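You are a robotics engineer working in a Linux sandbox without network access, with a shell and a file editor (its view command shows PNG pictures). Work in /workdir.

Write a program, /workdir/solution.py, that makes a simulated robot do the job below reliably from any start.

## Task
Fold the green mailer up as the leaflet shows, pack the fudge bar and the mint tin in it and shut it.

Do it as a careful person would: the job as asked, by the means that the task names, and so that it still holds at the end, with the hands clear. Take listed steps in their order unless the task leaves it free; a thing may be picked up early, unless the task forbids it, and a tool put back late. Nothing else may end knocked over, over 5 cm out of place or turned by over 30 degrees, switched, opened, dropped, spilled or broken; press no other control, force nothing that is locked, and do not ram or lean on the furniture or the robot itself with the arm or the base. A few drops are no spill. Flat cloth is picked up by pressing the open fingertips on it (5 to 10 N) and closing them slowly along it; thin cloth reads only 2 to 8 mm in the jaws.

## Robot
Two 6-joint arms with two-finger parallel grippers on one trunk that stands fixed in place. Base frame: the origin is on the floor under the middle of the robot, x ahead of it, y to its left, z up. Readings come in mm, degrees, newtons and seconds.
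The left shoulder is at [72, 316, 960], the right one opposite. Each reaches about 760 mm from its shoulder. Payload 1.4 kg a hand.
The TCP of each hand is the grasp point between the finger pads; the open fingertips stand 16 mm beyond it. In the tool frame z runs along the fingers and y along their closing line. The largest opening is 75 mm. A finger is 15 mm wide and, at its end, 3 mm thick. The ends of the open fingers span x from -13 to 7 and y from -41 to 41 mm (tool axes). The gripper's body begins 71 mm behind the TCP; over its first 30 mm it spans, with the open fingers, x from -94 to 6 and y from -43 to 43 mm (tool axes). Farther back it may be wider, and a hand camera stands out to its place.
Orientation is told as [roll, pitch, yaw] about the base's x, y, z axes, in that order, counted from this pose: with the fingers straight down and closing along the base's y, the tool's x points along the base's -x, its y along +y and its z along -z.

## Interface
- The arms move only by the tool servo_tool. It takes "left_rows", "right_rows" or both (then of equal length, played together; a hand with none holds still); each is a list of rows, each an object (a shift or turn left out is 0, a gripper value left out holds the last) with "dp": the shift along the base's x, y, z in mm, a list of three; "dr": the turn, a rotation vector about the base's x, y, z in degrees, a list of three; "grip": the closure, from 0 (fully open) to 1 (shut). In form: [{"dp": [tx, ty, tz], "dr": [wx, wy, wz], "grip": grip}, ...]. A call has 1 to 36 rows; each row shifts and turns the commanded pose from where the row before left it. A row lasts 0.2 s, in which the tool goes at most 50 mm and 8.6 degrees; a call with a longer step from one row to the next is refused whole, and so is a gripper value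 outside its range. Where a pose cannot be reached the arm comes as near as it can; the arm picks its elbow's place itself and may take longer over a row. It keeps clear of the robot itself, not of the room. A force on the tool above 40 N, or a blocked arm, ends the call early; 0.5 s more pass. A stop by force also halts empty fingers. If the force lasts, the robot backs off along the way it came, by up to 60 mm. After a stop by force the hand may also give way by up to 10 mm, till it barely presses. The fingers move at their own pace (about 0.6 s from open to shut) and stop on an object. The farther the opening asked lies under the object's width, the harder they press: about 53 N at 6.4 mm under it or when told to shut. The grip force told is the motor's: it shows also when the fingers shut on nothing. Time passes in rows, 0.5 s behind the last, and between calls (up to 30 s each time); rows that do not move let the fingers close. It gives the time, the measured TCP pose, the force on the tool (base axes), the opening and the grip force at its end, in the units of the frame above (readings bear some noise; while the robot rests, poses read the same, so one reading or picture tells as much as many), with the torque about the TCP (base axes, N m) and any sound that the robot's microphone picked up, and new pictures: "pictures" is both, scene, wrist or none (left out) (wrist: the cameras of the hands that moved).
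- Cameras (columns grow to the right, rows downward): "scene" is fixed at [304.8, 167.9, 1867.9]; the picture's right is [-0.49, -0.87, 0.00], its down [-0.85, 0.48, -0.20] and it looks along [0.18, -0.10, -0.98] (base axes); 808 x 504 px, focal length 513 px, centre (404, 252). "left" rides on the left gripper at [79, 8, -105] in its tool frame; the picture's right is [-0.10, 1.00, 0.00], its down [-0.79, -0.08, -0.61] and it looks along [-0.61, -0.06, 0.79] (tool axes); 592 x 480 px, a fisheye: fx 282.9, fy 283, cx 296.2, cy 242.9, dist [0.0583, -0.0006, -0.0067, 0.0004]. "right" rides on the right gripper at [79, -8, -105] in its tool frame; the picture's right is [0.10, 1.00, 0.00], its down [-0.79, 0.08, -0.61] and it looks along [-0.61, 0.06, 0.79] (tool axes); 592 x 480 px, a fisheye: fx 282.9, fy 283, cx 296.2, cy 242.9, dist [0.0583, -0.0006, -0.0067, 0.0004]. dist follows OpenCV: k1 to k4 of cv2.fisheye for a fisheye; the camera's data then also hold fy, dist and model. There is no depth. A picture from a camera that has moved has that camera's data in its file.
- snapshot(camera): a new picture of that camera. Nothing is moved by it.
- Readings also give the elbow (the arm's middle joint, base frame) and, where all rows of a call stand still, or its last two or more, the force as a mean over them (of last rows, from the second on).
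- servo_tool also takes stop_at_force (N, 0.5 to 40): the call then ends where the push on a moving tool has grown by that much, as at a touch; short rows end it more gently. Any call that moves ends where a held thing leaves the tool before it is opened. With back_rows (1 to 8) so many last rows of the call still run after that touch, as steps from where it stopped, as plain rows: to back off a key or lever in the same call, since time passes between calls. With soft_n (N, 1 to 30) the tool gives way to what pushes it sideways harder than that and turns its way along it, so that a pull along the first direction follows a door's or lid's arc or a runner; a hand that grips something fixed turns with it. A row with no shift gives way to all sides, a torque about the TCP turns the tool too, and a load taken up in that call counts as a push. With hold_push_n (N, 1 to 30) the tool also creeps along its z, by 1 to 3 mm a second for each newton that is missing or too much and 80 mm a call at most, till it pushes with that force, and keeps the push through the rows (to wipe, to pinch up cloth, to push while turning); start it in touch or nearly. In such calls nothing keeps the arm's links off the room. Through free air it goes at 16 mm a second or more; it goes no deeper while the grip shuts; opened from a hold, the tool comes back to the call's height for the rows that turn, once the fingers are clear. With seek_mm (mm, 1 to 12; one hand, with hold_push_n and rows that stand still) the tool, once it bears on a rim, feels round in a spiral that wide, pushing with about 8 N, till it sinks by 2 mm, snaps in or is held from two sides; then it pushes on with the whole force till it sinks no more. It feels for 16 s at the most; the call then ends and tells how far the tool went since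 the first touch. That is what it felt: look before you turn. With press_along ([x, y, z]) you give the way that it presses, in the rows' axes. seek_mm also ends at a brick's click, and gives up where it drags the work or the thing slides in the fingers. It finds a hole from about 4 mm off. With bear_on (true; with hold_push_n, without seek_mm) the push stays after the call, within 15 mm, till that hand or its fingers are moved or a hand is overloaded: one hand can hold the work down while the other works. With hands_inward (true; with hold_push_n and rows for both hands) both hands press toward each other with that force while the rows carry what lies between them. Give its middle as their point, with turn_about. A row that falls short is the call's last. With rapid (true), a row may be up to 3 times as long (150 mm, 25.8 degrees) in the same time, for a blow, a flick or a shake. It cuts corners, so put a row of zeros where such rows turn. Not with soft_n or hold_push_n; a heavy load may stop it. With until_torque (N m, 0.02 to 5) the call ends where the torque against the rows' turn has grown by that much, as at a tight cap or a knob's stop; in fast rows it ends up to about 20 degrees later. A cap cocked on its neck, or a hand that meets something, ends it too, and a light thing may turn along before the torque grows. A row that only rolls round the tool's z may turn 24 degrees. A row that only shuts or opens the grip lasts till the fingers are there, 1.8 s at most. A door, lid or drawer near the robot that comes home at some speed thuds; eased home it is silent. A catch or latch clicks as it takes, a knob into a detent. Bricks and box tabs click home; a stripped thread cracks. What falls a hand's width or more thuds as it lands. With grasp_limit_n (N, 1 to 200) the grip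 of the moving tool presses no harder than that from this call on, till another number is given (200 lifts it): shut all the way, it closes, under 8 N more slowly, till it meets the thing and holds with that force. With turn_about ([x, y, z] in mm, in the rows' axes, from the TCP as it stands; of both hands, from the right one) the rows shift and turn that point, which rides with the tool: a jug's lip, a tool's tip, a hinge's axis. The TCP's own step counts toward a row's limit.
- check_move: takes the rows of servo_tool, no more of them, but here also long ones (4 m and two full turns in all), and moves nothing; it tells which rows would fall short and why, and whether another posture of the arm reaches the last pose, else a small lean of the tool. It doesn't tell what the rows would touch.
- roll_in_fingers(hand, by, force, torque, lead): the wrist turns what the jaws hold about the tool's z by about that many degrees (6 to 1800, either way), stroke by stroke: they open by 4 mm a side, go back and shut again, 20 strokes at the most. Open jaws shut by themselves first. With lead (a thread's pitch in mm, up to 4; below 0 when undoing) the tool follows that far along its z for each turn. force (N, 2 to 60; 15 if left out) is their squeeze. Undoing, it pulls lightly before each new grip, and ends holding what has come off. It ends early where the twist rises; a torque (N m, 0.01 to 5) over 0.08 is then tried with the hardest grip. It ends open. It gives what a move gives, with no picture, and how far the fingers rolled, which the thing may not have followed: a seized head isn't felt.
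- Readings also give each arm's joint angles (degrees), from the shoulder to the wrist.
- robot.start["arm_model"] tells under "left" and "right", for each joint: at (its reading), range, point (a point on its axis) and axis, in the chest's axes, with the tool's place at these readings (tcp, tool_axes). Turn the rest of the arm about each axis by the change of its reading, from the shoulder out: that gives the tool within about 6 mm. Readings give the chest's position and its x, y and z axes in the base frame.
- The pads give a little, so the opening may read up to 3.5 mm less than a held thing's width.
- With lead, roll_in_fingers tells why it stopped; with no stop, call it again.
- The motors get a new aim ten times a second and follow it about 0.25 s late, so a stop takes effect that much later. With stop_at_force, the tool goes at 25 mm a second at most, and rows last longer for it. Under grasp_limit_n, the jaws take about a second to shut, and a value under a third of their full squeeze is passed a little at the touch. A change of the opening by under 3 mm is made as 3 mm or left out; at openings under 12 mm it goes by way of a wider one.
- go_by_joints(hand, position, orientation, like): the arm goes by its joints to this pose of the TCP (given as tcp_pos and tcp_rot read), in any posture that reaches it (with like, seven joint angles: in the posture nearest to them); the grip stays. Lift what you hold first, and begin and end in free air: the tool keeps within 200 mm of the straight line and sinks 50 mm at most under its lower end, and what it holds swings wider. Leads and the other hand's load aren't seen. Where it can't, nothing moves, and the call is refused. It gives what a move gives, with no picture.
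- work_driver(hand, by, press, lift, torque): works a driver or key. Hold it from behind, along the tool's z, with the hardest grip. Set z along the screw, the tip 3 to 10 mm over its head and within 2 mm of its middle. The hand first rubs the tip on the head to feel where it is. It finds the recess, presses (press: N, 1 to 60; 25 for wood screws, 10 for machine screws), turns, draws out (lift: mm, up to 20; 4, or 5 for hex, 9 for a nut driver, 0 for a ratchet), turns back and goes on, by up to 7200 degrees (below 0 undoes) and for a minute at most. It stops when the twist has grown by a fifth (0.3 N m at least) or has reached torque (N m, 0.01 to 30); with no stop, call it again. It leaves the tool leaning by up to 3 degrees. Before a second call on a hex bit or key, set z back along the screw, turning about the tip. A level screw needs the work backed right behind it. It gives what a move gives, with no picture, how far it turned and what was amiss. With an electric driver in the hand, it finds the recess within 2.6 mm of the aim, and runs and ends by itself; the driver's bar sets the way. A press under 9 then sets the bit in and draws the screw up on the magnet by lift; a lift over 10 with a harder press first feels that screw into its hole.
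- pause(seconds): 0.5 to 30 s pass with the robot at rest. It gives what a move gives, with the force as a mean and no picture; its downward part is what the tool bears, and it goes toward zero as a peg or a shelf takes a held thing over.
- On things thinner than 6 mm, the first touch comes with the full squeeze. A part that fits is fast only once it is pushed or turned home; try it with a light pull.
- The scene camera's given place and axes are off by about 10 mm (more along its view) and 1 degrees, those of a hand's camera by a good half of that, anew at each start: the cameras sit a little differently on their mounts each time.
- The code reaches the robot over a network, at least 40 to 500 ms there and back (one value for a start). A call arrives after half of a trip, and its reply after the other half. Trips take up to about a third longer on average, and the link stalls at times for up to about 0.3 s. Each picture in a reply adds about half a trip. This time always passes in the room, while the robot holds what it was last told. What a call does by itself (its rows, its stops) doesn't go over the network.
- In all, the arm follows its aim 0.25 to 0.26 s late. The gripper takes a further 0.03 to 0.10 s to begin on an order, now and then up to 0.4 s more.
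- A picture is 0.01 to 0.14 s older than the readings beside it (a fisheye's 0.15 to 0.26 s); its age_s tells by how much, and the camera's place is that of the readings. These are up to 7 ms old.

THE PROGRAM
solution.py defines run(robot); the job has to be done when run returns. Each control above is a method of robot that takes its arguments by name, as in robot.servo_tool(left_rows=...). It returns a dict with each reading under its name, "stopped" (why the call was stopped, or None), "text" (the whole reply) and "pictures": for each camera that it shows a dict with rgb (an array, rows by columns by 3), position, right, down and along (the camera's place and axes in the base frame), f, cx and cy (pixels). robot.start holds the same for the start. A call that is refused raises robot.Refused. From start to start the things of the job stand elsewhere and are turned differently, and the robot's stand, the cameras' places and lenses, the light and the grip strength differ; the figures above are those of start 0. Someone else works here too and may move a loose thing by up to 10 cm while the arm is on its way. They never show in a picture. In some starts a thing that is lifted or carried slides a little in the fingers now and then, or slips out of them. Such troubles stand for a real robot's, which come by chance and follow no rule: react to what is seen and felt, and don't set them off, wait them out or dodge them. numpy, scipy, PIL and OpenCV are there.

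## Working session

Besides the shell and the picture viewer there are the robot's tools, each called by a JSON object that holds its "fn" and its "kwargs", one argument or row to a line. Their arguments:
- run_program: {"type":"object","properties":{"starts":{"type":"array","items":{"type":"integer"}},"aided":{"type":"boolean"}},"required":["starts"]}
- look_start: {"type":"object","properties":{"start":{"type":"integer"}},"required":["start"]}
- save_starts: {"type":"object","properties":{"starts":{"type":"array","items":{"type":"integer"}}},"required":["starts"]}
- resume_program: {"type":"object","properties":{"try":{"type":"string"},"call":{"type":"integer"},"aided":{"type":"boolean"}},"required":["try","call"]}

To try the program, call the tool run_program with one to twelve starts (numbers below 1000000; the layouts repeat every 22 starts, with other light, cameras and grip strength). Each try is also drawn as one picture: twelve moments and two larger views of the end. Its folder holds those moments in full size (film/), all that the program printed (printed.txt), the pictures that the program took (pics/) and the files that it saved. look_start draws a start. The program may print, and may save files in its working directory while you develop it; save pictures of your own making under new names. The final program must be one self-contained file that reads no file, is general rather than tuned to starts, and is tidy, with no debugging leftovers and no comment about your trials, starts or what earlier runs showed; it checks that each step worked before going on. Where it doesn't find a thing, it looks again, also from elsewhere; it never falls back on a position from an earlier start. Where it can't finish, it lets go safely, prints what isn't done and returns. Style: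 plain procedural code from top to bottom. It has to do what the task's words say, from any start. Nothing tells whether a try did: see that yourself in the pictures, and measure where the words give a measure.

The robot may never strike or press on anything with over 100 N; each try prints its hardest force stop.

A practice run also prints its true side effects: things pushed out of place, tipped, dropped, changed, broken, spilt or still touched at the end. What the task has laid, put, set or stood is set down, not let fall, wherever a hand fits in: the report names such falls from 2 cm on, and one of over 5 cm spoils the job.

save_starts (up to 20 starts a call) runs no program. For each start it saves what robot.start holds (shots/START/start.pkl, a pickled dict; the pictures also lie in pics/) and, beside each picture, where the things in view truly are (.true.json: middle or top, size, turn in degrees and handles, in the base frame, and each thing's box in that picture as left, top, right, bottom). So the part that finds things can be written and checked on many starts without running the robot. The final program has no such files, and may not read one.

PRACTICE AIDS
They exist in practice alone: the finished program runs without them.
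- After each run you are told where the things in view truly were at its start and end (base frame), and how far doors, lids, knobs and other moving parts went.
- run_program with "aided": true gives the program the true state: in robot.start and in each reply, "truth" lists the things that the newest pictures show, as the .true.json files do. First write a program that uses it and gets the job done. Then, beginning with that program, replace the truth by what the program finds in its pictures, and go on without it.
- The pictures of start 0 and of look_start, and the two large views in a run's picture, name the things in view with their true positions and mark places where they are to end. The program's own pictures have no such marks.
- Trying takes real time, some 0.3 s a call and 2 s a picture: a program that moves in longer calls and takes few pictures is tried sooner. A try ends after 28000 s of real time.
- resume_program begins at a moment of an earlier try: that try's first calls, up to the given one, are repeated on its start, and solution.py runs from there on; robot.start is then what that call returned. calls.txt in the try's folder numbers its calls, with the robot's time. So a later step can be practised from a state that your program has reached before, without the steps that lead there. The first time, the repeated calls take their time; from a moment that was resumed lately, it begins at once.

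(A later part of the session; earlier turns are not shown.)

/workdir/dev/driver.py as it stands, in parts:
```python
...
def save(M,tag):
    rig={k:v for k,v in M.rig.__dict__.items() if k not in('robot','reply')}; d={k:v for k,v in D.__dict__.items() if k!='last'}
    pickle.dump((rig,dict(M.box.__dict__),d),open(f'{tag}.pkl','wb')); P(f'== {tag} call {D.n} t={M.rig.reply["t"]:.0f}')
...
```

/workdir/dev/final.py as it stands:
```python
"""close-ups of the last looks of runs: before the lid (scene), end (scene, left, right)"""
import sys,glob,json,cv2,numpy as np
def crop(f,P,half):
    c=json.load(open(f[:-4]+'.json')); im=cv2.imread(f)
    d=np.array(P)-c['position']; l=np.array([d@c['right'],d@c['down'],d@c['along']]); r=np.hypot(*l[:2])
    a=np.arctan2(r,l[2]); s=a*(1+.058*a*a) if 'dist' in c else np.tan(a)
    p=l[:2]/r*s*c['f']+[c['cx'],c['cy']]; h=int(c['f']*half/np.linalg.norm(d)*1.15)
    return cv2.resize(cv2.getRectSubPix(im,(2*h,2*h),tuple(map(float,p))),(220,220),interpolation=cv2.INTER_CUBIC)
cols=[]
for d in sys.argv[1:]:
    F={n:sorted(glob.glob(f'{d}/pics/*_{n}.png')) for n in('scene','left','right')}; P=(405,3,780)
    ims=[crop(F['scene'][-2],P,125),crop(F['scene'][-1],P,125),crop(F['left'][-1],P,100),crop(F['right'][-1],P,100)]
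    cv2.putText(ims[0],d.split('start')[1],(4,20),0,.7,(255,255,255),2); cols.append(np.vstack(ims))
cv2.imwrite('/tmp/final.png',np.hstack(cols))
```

View /tmp/m.png

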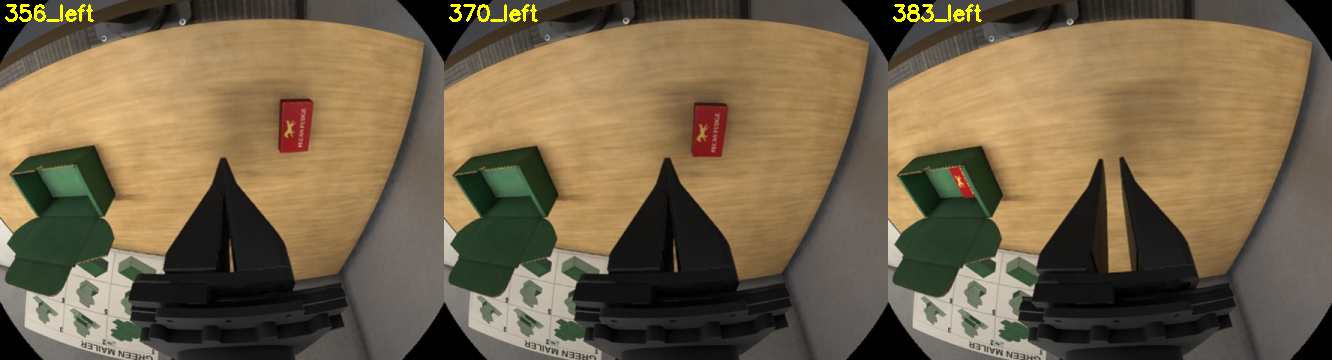

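{"fn": "run_program", "kwargs": {
  "starts": [96,98,99,103,108,109]
}}

```text
start 96: the program ran to its end; ended at 806 s after 399 calls; force stops 0; side effects: none; picture: runs/093_start96/film.png
truly, at the start (base frame, mm): green mailer middle [483.0, -111.0, 741.0], turned -1.0 degrees; fudge bar middle [448.0, 249.0, 749.0], turned -77.0 degrees; green mailer inside top [483.0, -107.0, 743.0], turned -1.0 degrees; mint tin middle [318.0, -384.0, 749.0], turned -94.0 degrees; green mailer left front ear middle [367.0, -196.0, 741.0], turned to -0.0 degrees (shut 90.0, open 0.0); green mailer left wall top middle [323.0, -108.0, 741.0], turned to 0.0 degrees (shut 90.0, open 0.0); green mailer left outer wall middle [358.0, -109.0, 741.0], turned to -0.0 degrees (shut 90.0, open 0.0); green mailer left inner wall middle [289.0, -108.0, 741.0], turned to 0.0 degrees (shut 90.0, open 0.0); green mailer front wall middle [482.0, -199.0, 741.0], turned to 0.0 degrees (shut 90.0, open 0.0); green mailer left back ear middle [369.0, -23.0, 741.0], turned to 0.0 degrees (shut 90.0, open 0.0); green mailer back wall middle [484.0, -23.0, 741.0], turned to -0.0 degrees (shut 90.0, open 0.0); green mailer right front ear middle [597.0, -199.0, 741.0], turned to -0.0 degrees (shut 90.0, open 0.0); green mailer left lid wing middle [381.0, 65.0, 741.0], turned to 0.0 degrees (shut 90.0, open 0.0); green mailer right outer wall middle [608.0, -113.0, 741.0], turned to -0.0 degrees (shut 90.0, open 0.0); green mailer lid middle [486.0, 63.0, 741.0], turned to -0.0 degrees (shut 90.0, open 0.0); green mailer right wall top middle [643.0, -114.0, 741.0], turned to 0.0 degrees (shut 90.0, open 0.0)
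truly, at the end (base frame, mm): green mailer left wall top middle [389.0, 95.0, 805.0], turned to 88.9 degrees (shut 90.0, open 0.0); green mailer right wall top middle [388.0, -85.0, 805.0], turned to 88.3 degrees (shut 90.0, open 0.0); green mailer left outer wall middle [389.0, 99.0, 773.0], turned to 89.6 degrees (shut 90.0, open 0.0); green mailer left inner wall middle [389.0, 91.0, 774.0], turned to 90.4 degrees (shut 90.0, open 0.0); green mailer right outer wall middle [388.0, -89.0, 773.0], turned to 89.6 degrees (shut 90.0, open 0.0); green mailer left lid wing middle [390.0, 83.0, 779.0], turned to 98.8 degrees (shut 90.0, open 0.0); green mailer right inner wall middle [388.0, -81.0, 774.0], turned to 91.0 degrees (shut 90.0, open 0.0); green mailer right lid wing middle [389.0, -74.0, 779.0], turned to 98.4 degrees (shut 90.0, open 0.0); green mailer lid middle [389.0, 5.0, 802.0], turned to 91.3 degrees (shut 90.0, open 0.0); green mailer front wall middle [332.0, 5.0, 773.0], turned to 89.2 degrees (shut 90.0, open 0.0); green mailer tuck flap middle [335.0, 5.0, 772.0], turned to 88.3 degrees (shut 90.0, open 0.0); green mailer back wall middle [444.0, 4.0, 773.0], turned to 91.1 degrees (shut 90.0, open 0.0); chocolate mousse middle [300.0, -700.0, 769.0], turned -90.0 degrees
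truly, parts that move: green mailer left front ear turns from 90 (shut) to 0 (open) degrees: -0 at the start, -8.7 to 163.6 on the way, 89.5 at the end; green mailer left wall top turns from 90 (shut) to 0 (open) degrees: 0 at the start, 0 to 89.3 on the way, 88.9 at the end; green mailer left outer wall turns from 90 (shut) to 0 (open) degrees: -0 at the start, -0 to 90.4 on the way, 89.6 at the end; green mailer left inner wall turns from 90 (shut) to 0 (open) degrees: 0 at the start, 0 to 108.1 on the way, 90.4 at the end; green mailer front wall turns from 90 (shut) to 0 (open) degrees: 0 at the start, 0 to 139.1 on the way, 89.2 at the end; green mailer left back ear turns from 90 (shut) to 0 (open) degrees: 0 at the start, -41.2 to 163 on the way, 89.5 at the end; green mailer back wall turns from 90 (shut) to 0 (open) degrees: -0 at the start, -0 to 151.7 on the way, 91.1 at the end; green mailer right front ear turns from 90 (shut) to 0 (open) degrees: -0 at the start, -8.7 to 163.6 on the way, 89.5 at the end
The mailer is folded, packed and shut.

start 98: the program ran to its end; ended at 969 s after 468 calls; force stops 0; side effects: none; picture: runs/093_start98/film.png
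truly, at the start (base frame, mm): green mailer middle [371.0, 43.0, 741.0], turned -87.0 degrees; fudge bar middle [411.0, 405.0, 749.0], turned 73.0 degrees; green mailer inside top [375.0, 44.0, 743.0], turned -87.0 degrees; mint tin middle [389.0, -256.0, 749.0], turned -39.0 degrees; green mailer left wall top middle [362.0, 203.0, 741.0], turned to 0.0 degrees (shut 90.0, open 0.0); green mailer left inner wall middle [360.0, 237.0, 741.0], turned to 0.0 degrees (shut 90.0, open 0.0); green mailer left outer wall middle [364.0, 168.0, 741.0], turned to -0.0 degrees (shut 90.0, open 0.0); green mailer left front ear middle [278.0, 154.0, 741.0], turned to -0.0 degrees (shut 90.0, open 0.0); green mailer left back ear middle [451.0, 163.0, 741.0], turned to 0.0 degrees (shut 90.0, open 0.0); green mailer right front ear middle [290.0, -76.0, 741.0], turned to -0.0 degrees (shut 90.0, open 0.0); green mailer front wall middle [283.0, 39.0, 741.0], turned to 0.0 degrees (shut 90.0, open 0.0); green mailer right outer wall middle [377.0, -82.0, 741.0], turned to -0.0 degrees (shut 90.0, open 0.0); green mailer right wall top middle [379.0, -116.0, 741.0], turned to 0.0 degrees (shut 90.0, open 0.0); green mailer right inner wall middle [381.0, -151.0, 741.0], turned to 0.0 degrees (shut 90.0, open 0.0); green mailer back wall middle [459.0, 48.0, 741.0], turned to -0.0 degrees (shut 90.0, open 0.0); green mailer left lid wing middle [540.0, 157.0, 741.0], turned to 0.0 degrees (shut 90.0, open 0.0)
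truly, at the end (base frame, mm): green mailer left wall top middle [414.0, 87.0, 805.0], turned to 89.3 degrees (shut 90.0, open 0.0); green mailer right wall top middle [413.0, -93.0, 805.0], turned to 89.9 degrees (shut 90.0, open 0.0); green mailer left outer wall middle [414.0, 91.0, 773.0], turned to 89.6 degrees (shut 90.0, open 0.0); green mailer right outer wall middle [413.0, -96.0, 773.0], turned to 89.6 degrees (shut 90.0, open 0.0); green mailer left inner wall middle [414.0, 84.0, 774.0], turned to 90.0 degrees (shut 90.0, open 0.0); green mailer right inner wall middle [413.0, -89.0, 774.0], turned to 89.5 degrees (shut 90.0, open 0.0); green mailer left lid wing middle [415.0, 76.0, 779.0], turned to 98.6 degrees (shut 90.0, open 0.0); chocolate mousse middle [300.0, -600.0, 769.0], turned -90.0 degrees; green mailer right lid wing middle [414.0, -81.0, 779.0], turned to 98.6 degrees (shut 90.0, open 0.0); green mailer front wall middle [356.0, -2.0, 773.0], turned to 89.3 degrees (shut 90.0, open 0.0); green mailer tuck flap middle [359.0, -2.0, 772.0], turned to 88.2 degrees (shut 90.0, open 0.0); green mailer lid middle [414.0, -3.0, 802.0], turned to 91.3 degrees (shut 90.0, open 0.0); pistachio mousse middle [300.0, -675.0, 769.0], turned -90.0 degrees; green mailer back wall middle [469.0, -3.0, 773.0], turned to 91.1 degrees (shut 90.0, open 0.0)
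truly, parts that move: green mailer left wall top turns from 90 (shut) to 0 (open) degrees: 0 at the start, 0 to 89.7 on the way, 89.3 at the end; green mailer left inner wall turns from 90 (shut) to 0 (open) degrees: 0 at the start, 0 to 107.3 on the way, 90 at the end; green mailer left outer wall turns from 90 (shut) to 0 (open) degrees: -0 at the start, -0 to 90.4 on the way, 89.6 at the end; green mailer left front ear turns from 90 (shut) to 0 (open) degrees: -0 at the start, -7.3 to 143.8 on the way, 89.5 at the end; green mailer left back ear turns from 90 (shut) to 0 (open) degrees: 0 at the start, -30.2 to 149.2 on the way, 89.5 at the end; green mailer right front ear turns from 90 (shut) to 0 (open) degrees: -0 at the start, -7.3 to 162.4 on the way, 89.5 at the end; green mailer front wall turns from 90 (shut) to 0 (open) degrees: 0 at the start, 0 to 138.4 on the way, 89.3 at the end; green mailer right outer wall turns from 90 (shut) to 0 (open) degrees: -0 at the start, -0 to 90 on the way, 89.6 at the end
The mailer is folded, packed and shut.

start 99: the program ran to its end; ended at 871 s after 429 calls; force stops 0; side effects: none; picture: runs/093_start99/film.png
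truly, at the start (base frame, mm): green mailer middle [420.0, -54.0, 741.0], turned -97.0 degrees; fudge bar middle [311.0, 246.0, 749.0], turned 164.0 degrees; green mailer inside top [424.0, -54.0, 743.0], turned -97.0 degrees; mint tin middle [428.0, -488.0, 749.0], turned -123.0 degrees; green mailer left front ear middle [348.0, 71.0, 741.0], turned to -0.0 degrees (shut 90.0, open 0.0); green mailer front wall middle [333.0, -43.0, 741.0], turned to 0.0 degrees (shut 90.0, open 0.0); green mailer left outer wall middle [436.0, 70.0, 741.0], turned to -0.0 degrees (shut 90.0, open 0.0); green mailer left wall top middle [440.0, 105.0, 741.0], turned to -0.0 degrees (shut 90.0, open 0.0); green mailer left inner wall middle [444.0, 139.0, 741.0], turned to -0.0 degrees (shut 90.0, open 0.0); green mailer right front ear middle [319.0, -157.0, 742.0], turned to 0.0 degrees (shut 90.0, open 0.0); green mailer left back ear middle [520.0, 49.0, 741.0], turned to 0.0 degrees (shut 90.0, open 0.0); chocolate mousse middle [300.0, -750.0, 769.0], turned -90.0 degrees; green mailer back wall middle [507.0, -65.0, 741.0], turned to -0.0 degrees (shut 90.0, open 0.0); green mailer right outer wall middle [404.0, -178.0, 742.0], turned to 0.0 degrees (shut 90.0, open 0.0); green mailer right wall top middle [400.0, -213.0, 742.0], turned to -0.0 degrees (shut 90.0, open 0.0); green mailer right inner wall middle [395.0, -247.0, 742.0], turned to -0.0 degrees (shut 90.0, open 0.0)
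truly, at the end (base frame, mm): green mailer left wall top middle [401.0, 92.0, 805.0], turned to 88.5 degrees (shut 90.0, open 0.0); green mailer right wall top middle [407.0, -88.0, 805.0], turned to 87.9 degrees (shut 90.0, open 0.0); green mailer left outer wall middle [401.0, 96.0, 773.0], turned to 89.6 degrees (shut 90.0, open 0.0); green mailer right outer wall middle [407.0, -91.0, 773.0], turned to 89.6 degrees (shut 90.0, open 0.0); green mailer left inner wall middle [401.0, 89.0, 774.0], turned to 90.9 degrees (shut 90.0, open 0.0); green mailer right inner wall middle [407.0, -84.0, 774.0], turned to 91.4 degrees (shut 90.0, open 0.0); green mailer left lid wing middle [402.0, 81.0, 779.0], turned to 98.3 degrees (shut 90.0, open 0.0); green mailer right lid wing middle [408.0, -76.0, 779.0], turned to 98.7 degrees (shut 90.0, open 0.0); green mailer front wall middle [347.0, 0.0, 773.0], turned to 89.2 degrees (shut 90.0, open 0.0); green mailer lid middle [404.0, 2.0, 802.0], turned to 91.3 degrees (shut 90.0, open 0.0); green mailer tuck flap middle [350.0, 0.0, 772.0], turned to 88.3 degrees (shut 90.0, open 0.0); green mailer back wall middle [460.0, 4.0, 773.0], turned to 91.1 degrees (shut 90.0, open 0.0)
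truly, parts that move: green mailer left front ear turns from 90 (shut) to 0 (open) degrees: -0 at the start, -9.3 to 164.1 on the way, 89.5 at the end; green mailer front wall turns from 90 (shut) to 0 (open) degrees: 0 at the start, 0 to 139.4 on the way, 89.2 at the end; green mailer left outer wall turns from 90 (shut) to 0 (open) degrees: -0 at the start, -0 to 90.4 on the way, 89.6 at the end; green mailer left wall top turns from 90 (shut) to 0 (open) degrees: -0 at the start, -0.2 to 92 on the way, 88.5 at the end; green mailer left inner wall turns from 90 (shut) to 0 (open) degrees: -0 at the start, -0 to 106.2 on the way, 90.9 at the end; green mailer right front ear turns from 90 (shut) to 0 (open) degrees: 0 at the start, -9.3 to 162.5 on the way, 89.5 at the end; green mailer left back ear turns from 90 (shut) to 0 (open) degrees: 0 at the start, -42.7 to 157.3 on the way, 89.5 at the end; green mailer back wall turns from 90 (shut) to 0 (open) degrees: -0 at the start, -0 to 152.2 on the way, 91.1 at the end
The mailer is folded, packed and shut.

start 103: the program ran to its end; ended at 841 s after 419 calls; force stops 0; side effects: none; picture: runs/093_start103/film.png
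truly, at the start (base frame, mm): green mailer middle [419.0, 20.0, 741.0], turned -61.0 degrees; fudge bar middle [399.0, 317.0, 749.0], turned 122.0 degrees; green mailer inside top [423.0, 22.0, 743.0], turned -61.0 degrees; mint tin middle [565.0, -313.0, 749.0], turned 68.0 degrees; green mailer right front ear middle [399.0, -123.0, 741.0], turned to -0.0 degrees (shut 90.0, open 0.0); green mailer front wall middle [342.0, -23.0, 741.0], turned to 0.0 degrees (shut 90.0, open 0.0); green mailer right outer wall middle [479.0, -90.0, 741.0], turned to -0.0 degrees (shut 90.0, open 0.0); green mailer right wall top middle [496.0, -120.0, 741.0], turned to 0.0 degrees (shut 90.0, open 0.0); green mailer right inner wall middle [513.0, -150.0, 741.0], turned to 0.0 degrees (shut 90.0, open 0.0); green mailer left front ear middle [288.0, 78.0, 741.0], turned to -0.0 degrees (shut 90.0, open 0.0); green mailer right back ear middle [550.0, -39.0, 741.0], turned to 0.0 degrees (shut 90.0, open 0.0); green mailer left outer wall middle [359.0, 129.0, 741.0], turned to -0.0 degrees (shut 90.0, open 0.0); green mailer back wall middle [496.0, 62.0, 741.0], turned to -0.0 degrees (shut 90.0, open 0.0); green mailer left wall top middle [342.0, 160.0, 741.0], turned to 0.0 degrees (shut 90.0, open 0.0); green mailer left inner wall middle [325.0, 190.0, 741.0], turned to 0.0 degrees (shut 90.0, open 0.0); green mailer left back ear middle [439.0, 162.0, 741.0], turned to 0.0 degrees (shut 90.0, open 0.0)
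truly, at the end (base frame, mm): green mailer middle [406.0, -5.0, 741.0], turned -89.0 degrees; green mailer right wall top middle [407.0, -95.0, 805.0], turned to 87.7 degrees (shut 90.0, open 0.0); green mailer left wall top middle [405.0, 86.0, 805.0], turned to 87.7 degrees (shut 90.0, open 0.0); green mailer right outer wall middle [407.0, -98.0, 773.0], turned to 89.6 degrees (shut 90.0, open 0.0); green mailer left outer wall middle [405.0, 89.0, 773.0], turned to 89.6 degrees (shut 90.0, open 0.0); green mailer right inner wall middle [407.0, -91.0, 774.0], turned to 91.6 degrees (shut 90.0, open 0.0); green mailer right lid wing middle [408.0, -83.0, 779.0], turned to 99.0 degrees (shut 90.0, open 0.0); green mailer left inner wall middle [405.0, 82.0, 774.0], turned to 91.6 degrees (shut 90.0, open 0.0); green mailer left lid wing middle [406.0, 74.0, 779.0], turned to 98.2 degrees (shut 90.0, open 0.0); chocolate mousse middle [300.0, -650.0, 769.0], turned -90.0 degrees; green mailer front wall middle [349.0, -5.0, 773.0], turned to 89.3 degrees (shut 90.0, open 0.0); green mailer lid middle [406.0, -5.0, 802.0], turned to 91.3 degrees (shut 90.0, open 0.0); green mailer tuck flap middle [352.0, -5.0, 772.0], turned to 88.3 degrees (shut 90.0, open 0.0); green mailer back wall middle [462.0, -4.0, 773.0], turned to 91.1 degrees (shut 90.0, open 0.0); pistachio mousse middle [300.0, -725.0, 769.0], turned -90.0 degrees
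truly, parts that move: green mailer right front ear turns from 90 (shut) to 0 (open) degrees: -0 at the start, -6.9 to 156 on the way, 89.5 at the end; green mailer front wall turns from 90 (shut) to 0 (open) degrees: 0 at the start, 0 to 138.2 on the way, 89.3 at the end; green mailer right outer wall turns from 90 (shut) to 0 (open) degrees: -0 at the start, -0 to 90.4 on the way, 89.6 at the end; green mailer right wall top turns from 90 (shut) to 0 (open) degrees: 0 at the start, 0 to 87.9 on the way, 87.7 at the end; green mailer right inner wall turns from 90 (shut) to 0 (open) degrees: 0 at the start, 0 to 111.3 on the way, 91.6 at the end; green mailer left front ear turns from 90 (shut) to 0 (open) degrees: -0 at the start, -6.9 to 164.9 on the way, 89.5 at the end; green mailer right back ear turns from 90 (shut) to 0 (open) degrees: 0 at the start, -29.3 to 154.4 on the way, 89.5 at the end; green mailer left outer wall turns from 90 (shut) to 0 (open) degrees: -0 at the start, -0 to 90.4 on the way, 89.6 at the end
While putting the fudge bar aside: the left hand hasn't got the fudge bar.
The mailer is folded, packed and shut.

start 108: the program ran to its end; ended at 822 s after 428 calls; force stops 0; side effects: none; picture: runs/093_start108/film.png
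truly, at the start (base frame, mm): green mailer middle [517.0, 91.0, 741.0], turned 17.0 degrees; fudge bar middle [502.0, 520.0, 749.0], turned 53.0 degrees; green mailer inside top [516.0, 95.0, 743.0], turned 17.0 degrees; mint tin middle [377.0, -140.0, 749.0], turned 109.0 degrees; green mailer left lid wing middle [365.0, 227.0, 741.0], turned to 0.0 degrees (shut 90.0, open 0.0); green mailer tuck flap middle [441.0, 337.0, 741.0], turned to -0.0 degrees (shut 90.0, open 0.0); green mailer lid middle [466.0, 258.0, 741.0], turned to -0.0 degrees (shut 90.0, open 0.0); green mailer left back ear middle [382.0, 140.0, 741.0], turned to 0.0 degrees (shut 90.0, open 0.0); green mailer back wall middle [491.0, 175.0, 741.0], turned to -0.0 degrees (shut 90.0, open 0.0); green mailer left inner wall middle [331.0, 34.0, 741.0], turned to 0.0 degrees (shut 90.0, open 0.0); green mailer left wall top middle [364.0, 44.0, 741.0], turned to 0.0 degrees (shut 90.0, open 0.0); green mailer right lid wing middle [566.0, 289.0, 741.0], turned to 0.0 degrees (shut 90.0, open 0.0); green mailer left outer wall middle [398.0, 54.0, 741.0], turned to -0.0 degrees (shut 90.0, open 0.0); green mailer left front ear middle [433.0, -26.0, 741.0], turned to -0.0 degrees (shut 90.0, open 0.0); green mailer right back ear middle [601.0, 208.0, 741.0], turned to 0.0 degrees (shut 90.0, open 0.0); green mailer front wall middle [543.0, 7.0, 741.0], turned to 0.0 degrees (shut 90.0, open 0.0)
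truly, at the end (base frame, mm): green mailer middle [397.0, 6.0, 741.0], turned -89.0 degrees; chocolate mousse middle [350.0, -550.0, 769.0], turned -90.0 degrees; green mailer left wall top middle [395.0, 97.0, 805.0], turned to 88.3 degrees (shut 90.0, open 0.0); green mailer right wall top middle [400.0, -84.0, 805.0], turned to 88.2 degrees (shut 90.0, open 0.0); green mailer left outer wall middle [395.0, 100.0, 773.0], turned to 89.6 degrees (shut 90.0, open 0.0); green mailer left inner wall middle [395.0, 93.0, 774.0], turned to 91.0 degrees (shut 90.0, open 0.0); green mailer right outer wall middle [400.0, -87.0, 773.0], turned to 89.6 degrees (shut 90.0, open 0.0); green mailer left lid wing middle [396.0, 85.0, 779.0], turned to 97.8 degrees (shut 90.0, open 0.0); green mailer right inner wall middle [399.0, -80.0, 774.0], turned to 91.1 degrees (shut 90.0, open 0.0); green mailer right lid wing middle [400.0, -72.0, 779.0], turned to 97.8 degrees (shut 90.0, open 0.0); pistachio mousse middle [350.0, -625.0, 769.0], turned -90.0 degrees; green mailer lid middle [398.0, 6.0, 802.0], turned to 91.2 degrees (shut 90.0, open 0.0); green mailer front wall middle [340.0, 5.0, 773.0], turned to 89.2 degrees (shut 90.0, open 0.0); green mailer back wall middle [453.0, 8.0, 773.0], turned to 91.2 degrees (shut 90.0, open 0.0); raspberry mousse middle [350.0, -700.0, 769.0], turned -90.0 degrees; red napkin middle [541.0, -650.0, 762.0], its own corners [[464.0, -672.0, 745.0], [533.0, -744.0, 741.0], [616.0, -736.0, 772.0], [459.0, -536.0, 744.0]], 18% lying open
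truly, parts that move: green mailer left lid wing turns from 90 (shut) to 0 (open) degrees: 0 at the start, 0 to 172 on the way, 97.8 at the end; green mailer tuck flap turns from 90 (shut) to 0 (open) degrees: -0 at the start, -0.3 to 115.6 on the way, 88.4 at the end; green mailer lid turns from 90 (shut) to 0 (open) degrees: -0 at the start, -28.5 to 91.2 on the way, 91.2 at the end; green mailer left back ear turns from 90 (shut) to 0 (open) degrees: 0 at the start, -31.8 to 153.8 on the way, 89.5 at the end; green mailer back wall turns from 90 (shut) to 0 (open) degrees: -0 at the start, -0 to 149.3 on the way, 91.2 at the end; green mailer left inner wall turns from 90 (shut) to 0 (open) degrees: 0 at the start, 0 to 110.8 on the way, 91 at the end; green mailer left wall top turns from 90 (shut) to 0 (open) degrees: 0 at the start, 0 to 89.9 on the way, 88.3 at the end; green mailer right lid wing turns from 90 (shut) to 0 (open) degrees: 0 at the start, 0 to 172 on the way, 97.8 at the end
The mailer is folded, packed and shut.

start 109: the program ran to its end; ended at 796 s after 411 calls; force stops 0; side effects: none; picture: runs/093_start109/film.png
truly, at the start (base frame, mm): green mailer middle [437.0, -42.0, 741.0], turned -14.0 degrees; fudge bar middle [354.0, 330.0, 749.0], turned -177.0 degrees; green mailer inside top [438.0, -38.0, 743.0], turned -14.0 degrees; mint tin middle [349.0, -278.0, 749.0], turned 67.0 degrees; green mailer left front ear middle [305.0, -98.0, 741.0], turned to -0.0 degrees (shut 90.0, open 0.0); green mailer front wall middle [416.0, -127.0, 741.0], turned to 0.0 degrees (shut 90.0, open 0.0); green mailer left outer wall middle [316.0, -12.0, 741.0], turned to -0.0 degrees (shut 90.0, open 0.0);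 green mailer left back ear middle [346.0, 70.0, 741.0], turned to 0.0 degrees (shut 90.0, open 0.0); green mailer left lid wing middle [377.0, 153.0, 741.0], turned to 0.0 degrees (shut 90.0, open 0.0); green mailer left wall top middle [282.0, -3.0, 741.0], turned to -0.0 degrees (shut 90.0, open 0.0); green mailer left inner wall middle [249.0, 5.0, 741.0], turned to -0.0 degrees (shut 90.0, open 0.0); green mailer lid middle [479.0, 128.0, 741.0], turned to -0.0 degrees (shut 90.0, open 0.0); green mailer back wall middle [458.0, 44.0, 741.0], turned to -0.0 degrees (shut 90.0, open 0.0); green mailer right front ear middle [528.0, -153.0, 741.0], turned to -0.0 degrees (shut 90.0, open 0.0); green mailer tuck flap middle [499.0, 208.0, 741.0], turned to -0.0 degrees (shut 90.0, open 0.0); green mailer right outer wall middle [559.0, -72.0, 741.0], turned to -0.0 degrees (shut 90.0, open 0.0)
truly, at the end (base frame, mm): green mailer middle [394.0, 10.0, 741.0], turned -91.0 degrees; green mailer left wall top middle [396.0, 100.0, 805.0], turned to 88.0 degrees (shut 90.0, open 0.0); green mailer right wall top middle [392.0, -80.0, 805.0], turned to 89.2 degrees (shut 90.0, open 0.0); green mailer left outer wall middle [397.0, 103.0, 773.0], turned to 89.6 degrees (shut 90.0, open 0.0); green mailer left inner wall middle [396.0, 96.0, 774.0], turned to 91.4 degrees (shut 90.0, open 0.0); green mailer left lid wing middle [397.0, 88.0, 779.0], turned to 98.3 degrees (shut 90.0, open 0.0); green mailer right outer wall middle [392.0, -84.0, 773.0], turned to 89.6 degrees (shut 90.0, open 0.0); green mailer right inner wall middle [392.0, -76.0, 774.0], turned to 90.1 degrees (shut 90.0, open 0.0); green mailer right lid wing middle [393.0, -68.0, 779.0], turned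 to 99.0 degrees (shut 90.0, open 0.0); green mailer front wall middle [337.0, 11.0, 773.0], turned to 89.2 degrees (shut 90.0, open 0.0); green mailer lid middle [394.0, 10.0, 802.0], turned to 91.2 degrees (shut 90.0, open 0.0); chocolate mousse middle [300.0, -650.0, 769.0], turned -90.0 degrees; green mailer back wall middle [450.0, 9.0, 773.0], turned to 91.2 degrees (shut 90.0, open 0.0); pistachio mousse middle [300.0, -725.0, 769.0], turned -90.0 degrees
truly, parts that move: green mailer left front ear turns from 90 (shut) to 0 (open) degrees: -0 at the start, -9.2 to 162.7 on the way, 89.5 at the end; green mailer front wall turns from 90 (shut) to 0 (open) degrees: 0 at the start, 0 to 139.4 on the way, 89.2 at the end; green mailer left outer wall turns from 90 (shut) to 0 (open) degrees: -0 at the start, -0 to 90.4 on the way, 89.6 at the end; green mailer left back ear turns from 90 (shut) to 0 (open) degrees: 0 at the start, -35.9 to 158.4 on the way, 89.5 at the end; green mailer left lid wing turns from 90 (shut) to 0 (open) degrees: 0 at the start, 0 to 172 on the way, 98.3 at the end; green mailer left wall top turns from 90 (shut) to 0 (open) degrees: -0 at the start, -0 to 88.5 on the way, 88 at the end; green mailer left inner wall turns from 90 (shut) to 0 (open) degrees: -0 at the start, -0 to 107.9 on the way, 91.4 at the end; green mailer lid turns from 90 (shut) to 0 (open) degrees: -0 at the start, -27.2 to 91.2 on the way, 91.2 at the end
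The mailer is folded, packed and shut.
```

```bash
cd /workdir && cmp solution.py /tmp/solution_092.py && echo same && ls -d runs/093_start* && for d in runs/093_start*; do cmp solution.py $d/solution.py && echo ok $d; done; python3 dev/final.py runs/093_start*; ls -la /tmp/final.png
```

```text
same
runs/093_start103
runs/093_start108
runs/093_start109
runs/093_start96
runs/093_start98
runs/093_start99
ok runs/093_start103
ok runs/093_start108
ok runs/093_start109
ok runs/093_start96
ok runs/093_start98
ok runs/093_start99
-rw-r--r-- 1 agent agent 1572125 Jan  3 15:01 /tmp/final.png
```

```bash
cd /workdir && for d in runs/093_start*; do echo "== $d"; cat $d/printed.txt | head -40; done; ls runs/093_start103/pics | head -150 | tr '\n' ' '
```

```text
== runs/093_start103
While putting the fudge bar aside: the left hand hasn't got the fudge bar.
The mailer is folded, packed and shut.
== runs/093_start108
The mailer is folded, packed and shut.
== runs/093_start109
The mailer is folded, packed and shut.
== runs/093_start96
The mailer is folded, packed and shut.
== runs/093_start98
The mailer is folded, packed and shut.
== runs/093_start99
The mailer is folded, packed and shut.
000_left.json 000_left.png 000_right.json 000_right.png 000_scene.json 000_scene.png 003_scene.json 003_scene.png 004_left.json 004_left.png 005_right.json 005_right.png 008_left.json 008_left.png 010_left.json 010_left.png 013_left.json 013_left.png 015_left.json 015_left.png 018_left.json 018_left.png 020_left.json 020_left.png 023_left.json 023_left.png 025_left.json 025_left.png 029_right.json 029_right.png 032_right.json 032_right.png 034_right.json 034_right.png 037_right.json 037_right.png 039_right.json 039_right.png 042_right.json 042_right.png 044_right.json 044_right.png 047_right.json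 047_right.png 049_scene.json 049_scene.png 053_scene.json 053_scene.png 054_left.json 054_left.png 055_right.json 055_right.png 058_left.json 058_left.png 066_scene.json 066_scene.png 067_left.json 067_left.png 068_right.json 068_right.png 070_left.json 070_left.png 082_scene.json 082_scene.png 083_left.json 083_left.png 084_right.json 084_right.png 086_right.json 086_right.png 098_scene.json 098_scene.png 099_left.json 099_left.png 100_right.json 100_right.png 110_scene.json 110_scene.png 111_left.json 111_left.png 112_right.json 112_right.png 122_scene.json 122_scene.png 123_left.json 123_left.png 124_right.json 124_right.png 144_scene.json 144_scene.png 145_left.json 145_left.png 146_right.json 146_right.png 178_scene.json 178_scene.png 179_left.json 179_left.png 180_right.json 180_right.png 199_scene.json 199_scene.png 200_left.json 200_left.png 201_right.json 201_right.png 210_scene.json 210_scene.png 211_left.json 211_left.png 212_right.json 212_right.png 234_scene.json 234_scene.png 235_left.json 235_left.png 236_right.json 236_right.png 258_scene.json 258_scene.png 259_left.json 259_left.png 260_right.json 260_right.png 303_scene.json 303_scene.png 304_left.json 304_left.png 305_right.json 305_right.png 343_scene.json 343_scene.png 344_left.json 344_left.png 345_right.json 345_right.png 347_left.json 347_left.png 356_scene.json 356_scene.png 357_left.json 357_left.png 358_right.json 358_right.png 360_right.json 360_right.png 369_scene.json 369_scene.png 370_left.json 370_left.png 
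```

View /tmp/final.png

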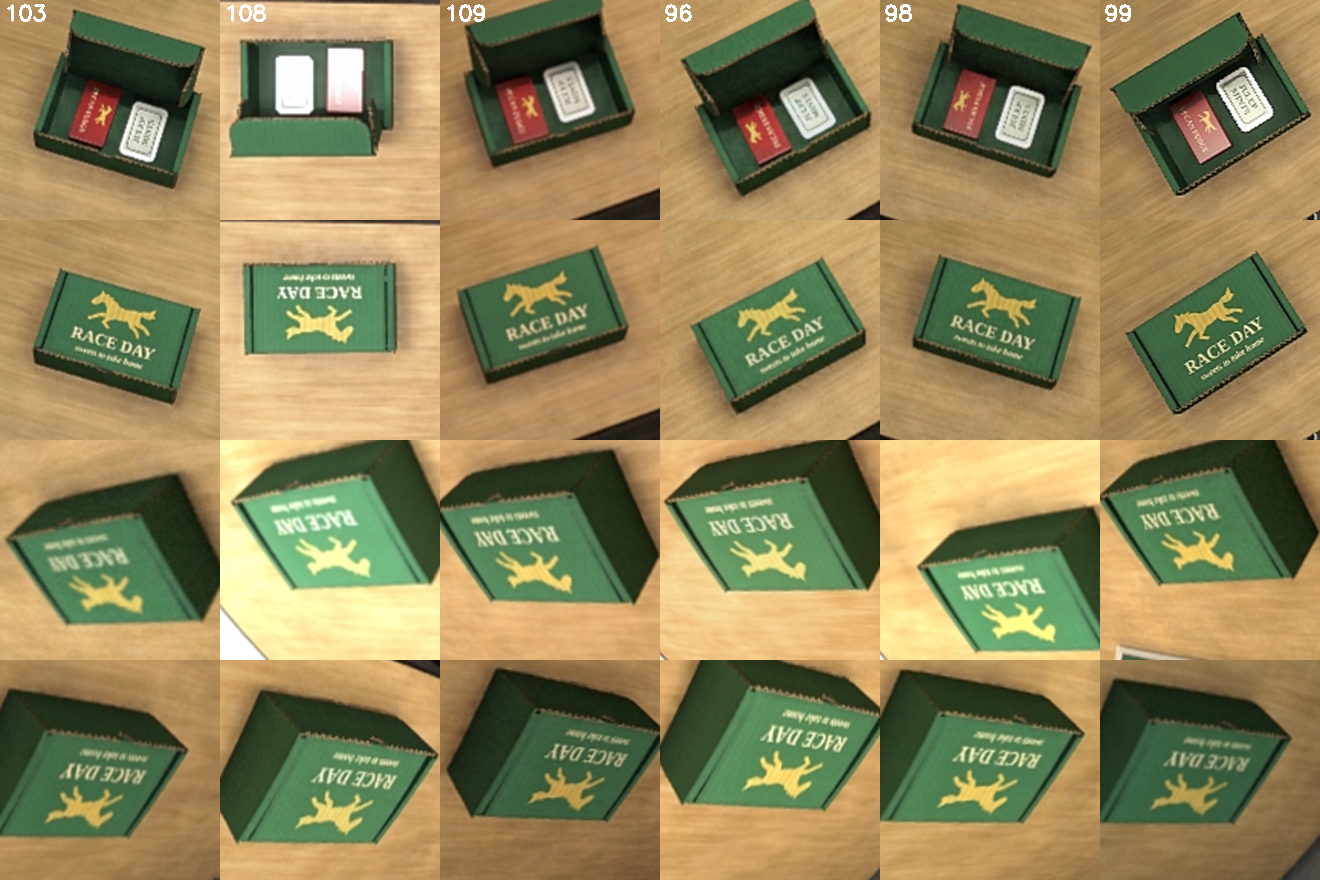

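```bash
cd /workdir && cat dev/final.py; sed -n 50,86p runs/093_start103/calls.txt | cut -c1-260; python3 - <<'E'
from PIL import Image, ImageDraw
d='runs/093_start103/pics/'
names=['053_scene','058_left','066_scene','067_left','070_left','082_scene']
W,H=640,480
im=Image.new('RGB',(W*3,H*2))
for i,n in enumerate(names):
    a=Image.open(d+n+'.png').convert('RGB')
    a.thumbnail((W,H))
    ImageDraw.Draw(a).text((5,5),n,fill=(255,0,0))
    im.paste(a,((i%3)*W,(i//3)*H))
im.save('/tmp/miss103.png')
E
```

```text
"""close-ups of the last looks of runs: before the lid (scene), end (scene, left, right)"""
import sys,glob,json,cv2,numpy as np
def crop(f,P,half):
    c=json.load(open(f[:-4]+'.json')); im=cv2.imread(f)
    d=np.array(P)-c['position']; l=np.array([d@c['right'],d@c['down'],d@c['along']]); r=np.hypot(*l[:2])
    a=np.arctan2(r,l[2]); s=a*(1+.058*a*a) if 'dist' in c else np.tan(a)
    p=l[:2]/r*s*c['f']+[c['cx'],c['cy']]; h=int(c['f']*half/np.linalg.norm(d)*1.15)
    return cv2.resize(cv2.getRectSubPix(im,(2*h,2*h),tuple(map(float,p))),(220,220),interpolation=cv2.INTER_CUBIC)
cols=[]
for d in sys.argv[1:]:
    F={n:sorted(glob.glob(f'{d}/pics/*_{n}.png')) for n in('scene','left','right')}; P=(405,3,780)
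    ims=[crop(F['scene'][-2],P,125),crop(F['scene'][-1],P,125),crop(F['left'][-1],P,100),crop(F['right'][-1],P,100)]
    cv2.putText(ims[0],d.split('start')[1],(4,20),0,.7,(255,255,255),2); cols.append(np.vstack(ims))
cv2.imwrite('/tmp/final.png',np.hstack(cols))
50 95.9 s servo_tool
51 96.8 s go_by_joints
52 99.5 s servo_tool
53 99.6 s snapshot
54 99.8 s snapshot
55 100.1 s snapshot
56 104.6 s servo_tool
57 104.7 s snapshot
58 106.9 s servo_tool
59 111.2 s servo_tool
60 113.6 s servo_tool
61 114.7 s servo_tool
62 116.1 s servo_tool
63 118.0 s servo_tool
64 119.2 s servo_tool
65 121.8 s servo_tool
66 122.0 s snapshot
67 122.2 s snapshot
68 122.4 s snapshot
69 127.5 s servo_tool
70 127.6 s snapshot
71 129.8 s servo_tool
72 134.0 s servo_tool
73 136.9 s servo_tool
74 137.9 s servo_tool
75 139.4 s servo_tool
76 140.6 s servo_tool
77 141.9 s servo_tool
78 144.9 s servo_tool
79 145.0 s snapshot
80 145.2 s snapshot
81 145.5 s snapshot
82 153.1 s servo_tool
83 155.9 s servo_tool
84 157.5 s servo_tool
85 161.0 s servo_tool
86 162.1 s servo_tool
```

View /tmp/miss103.png

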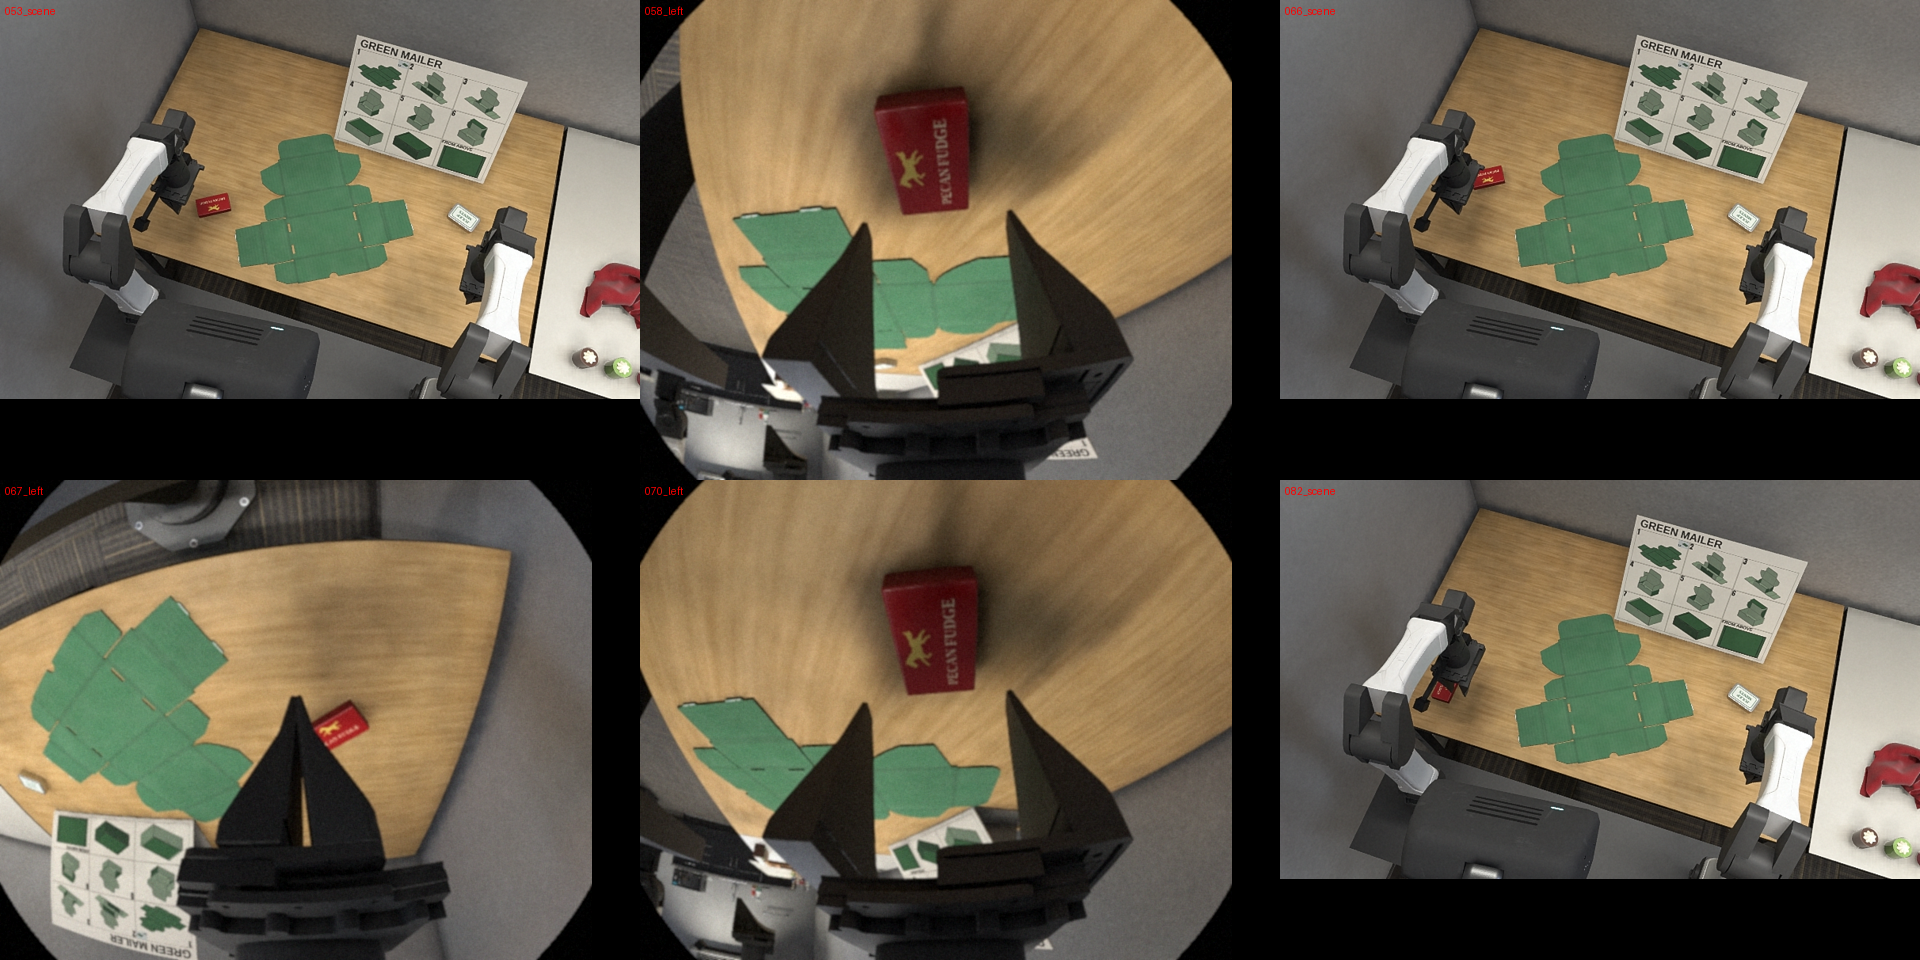

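```bash
cd /workdir && python3 -m py_compile solution.py && echo compiled; grep -nE "open\(|imread|imwrite|pickle|np\.load|np\.save|truth|TODO|debug|DEBUG" solution.py; grep -nE "^(import|from) " solution.py; grep -n "print(" solution.py; wc -l solution.py; cmp solution.py /tmp/solution_092.py && echo unchanged
```

```text
compiled
7:import re
8:from contextlib import suppress
9:from types import SimpleNamespace
11:import cv2
12:import numpy as np
13:from scipy.ndimage import map_coordinates
14:from scipy.optimize import least_squares
15:from scipy.sparse.csgraph import dijkstra
1793:            print(f"While looking round: {trouble}.")
1838:        print(f"While {step.what}: {trouble}.")
1862:        print("The mailer is folded, packed and shut.")
1865:        print(f"Stopped: {trouble}. Not done:", ", ".join(step.what for step in steps))
1865 solution.py
unchanged
```

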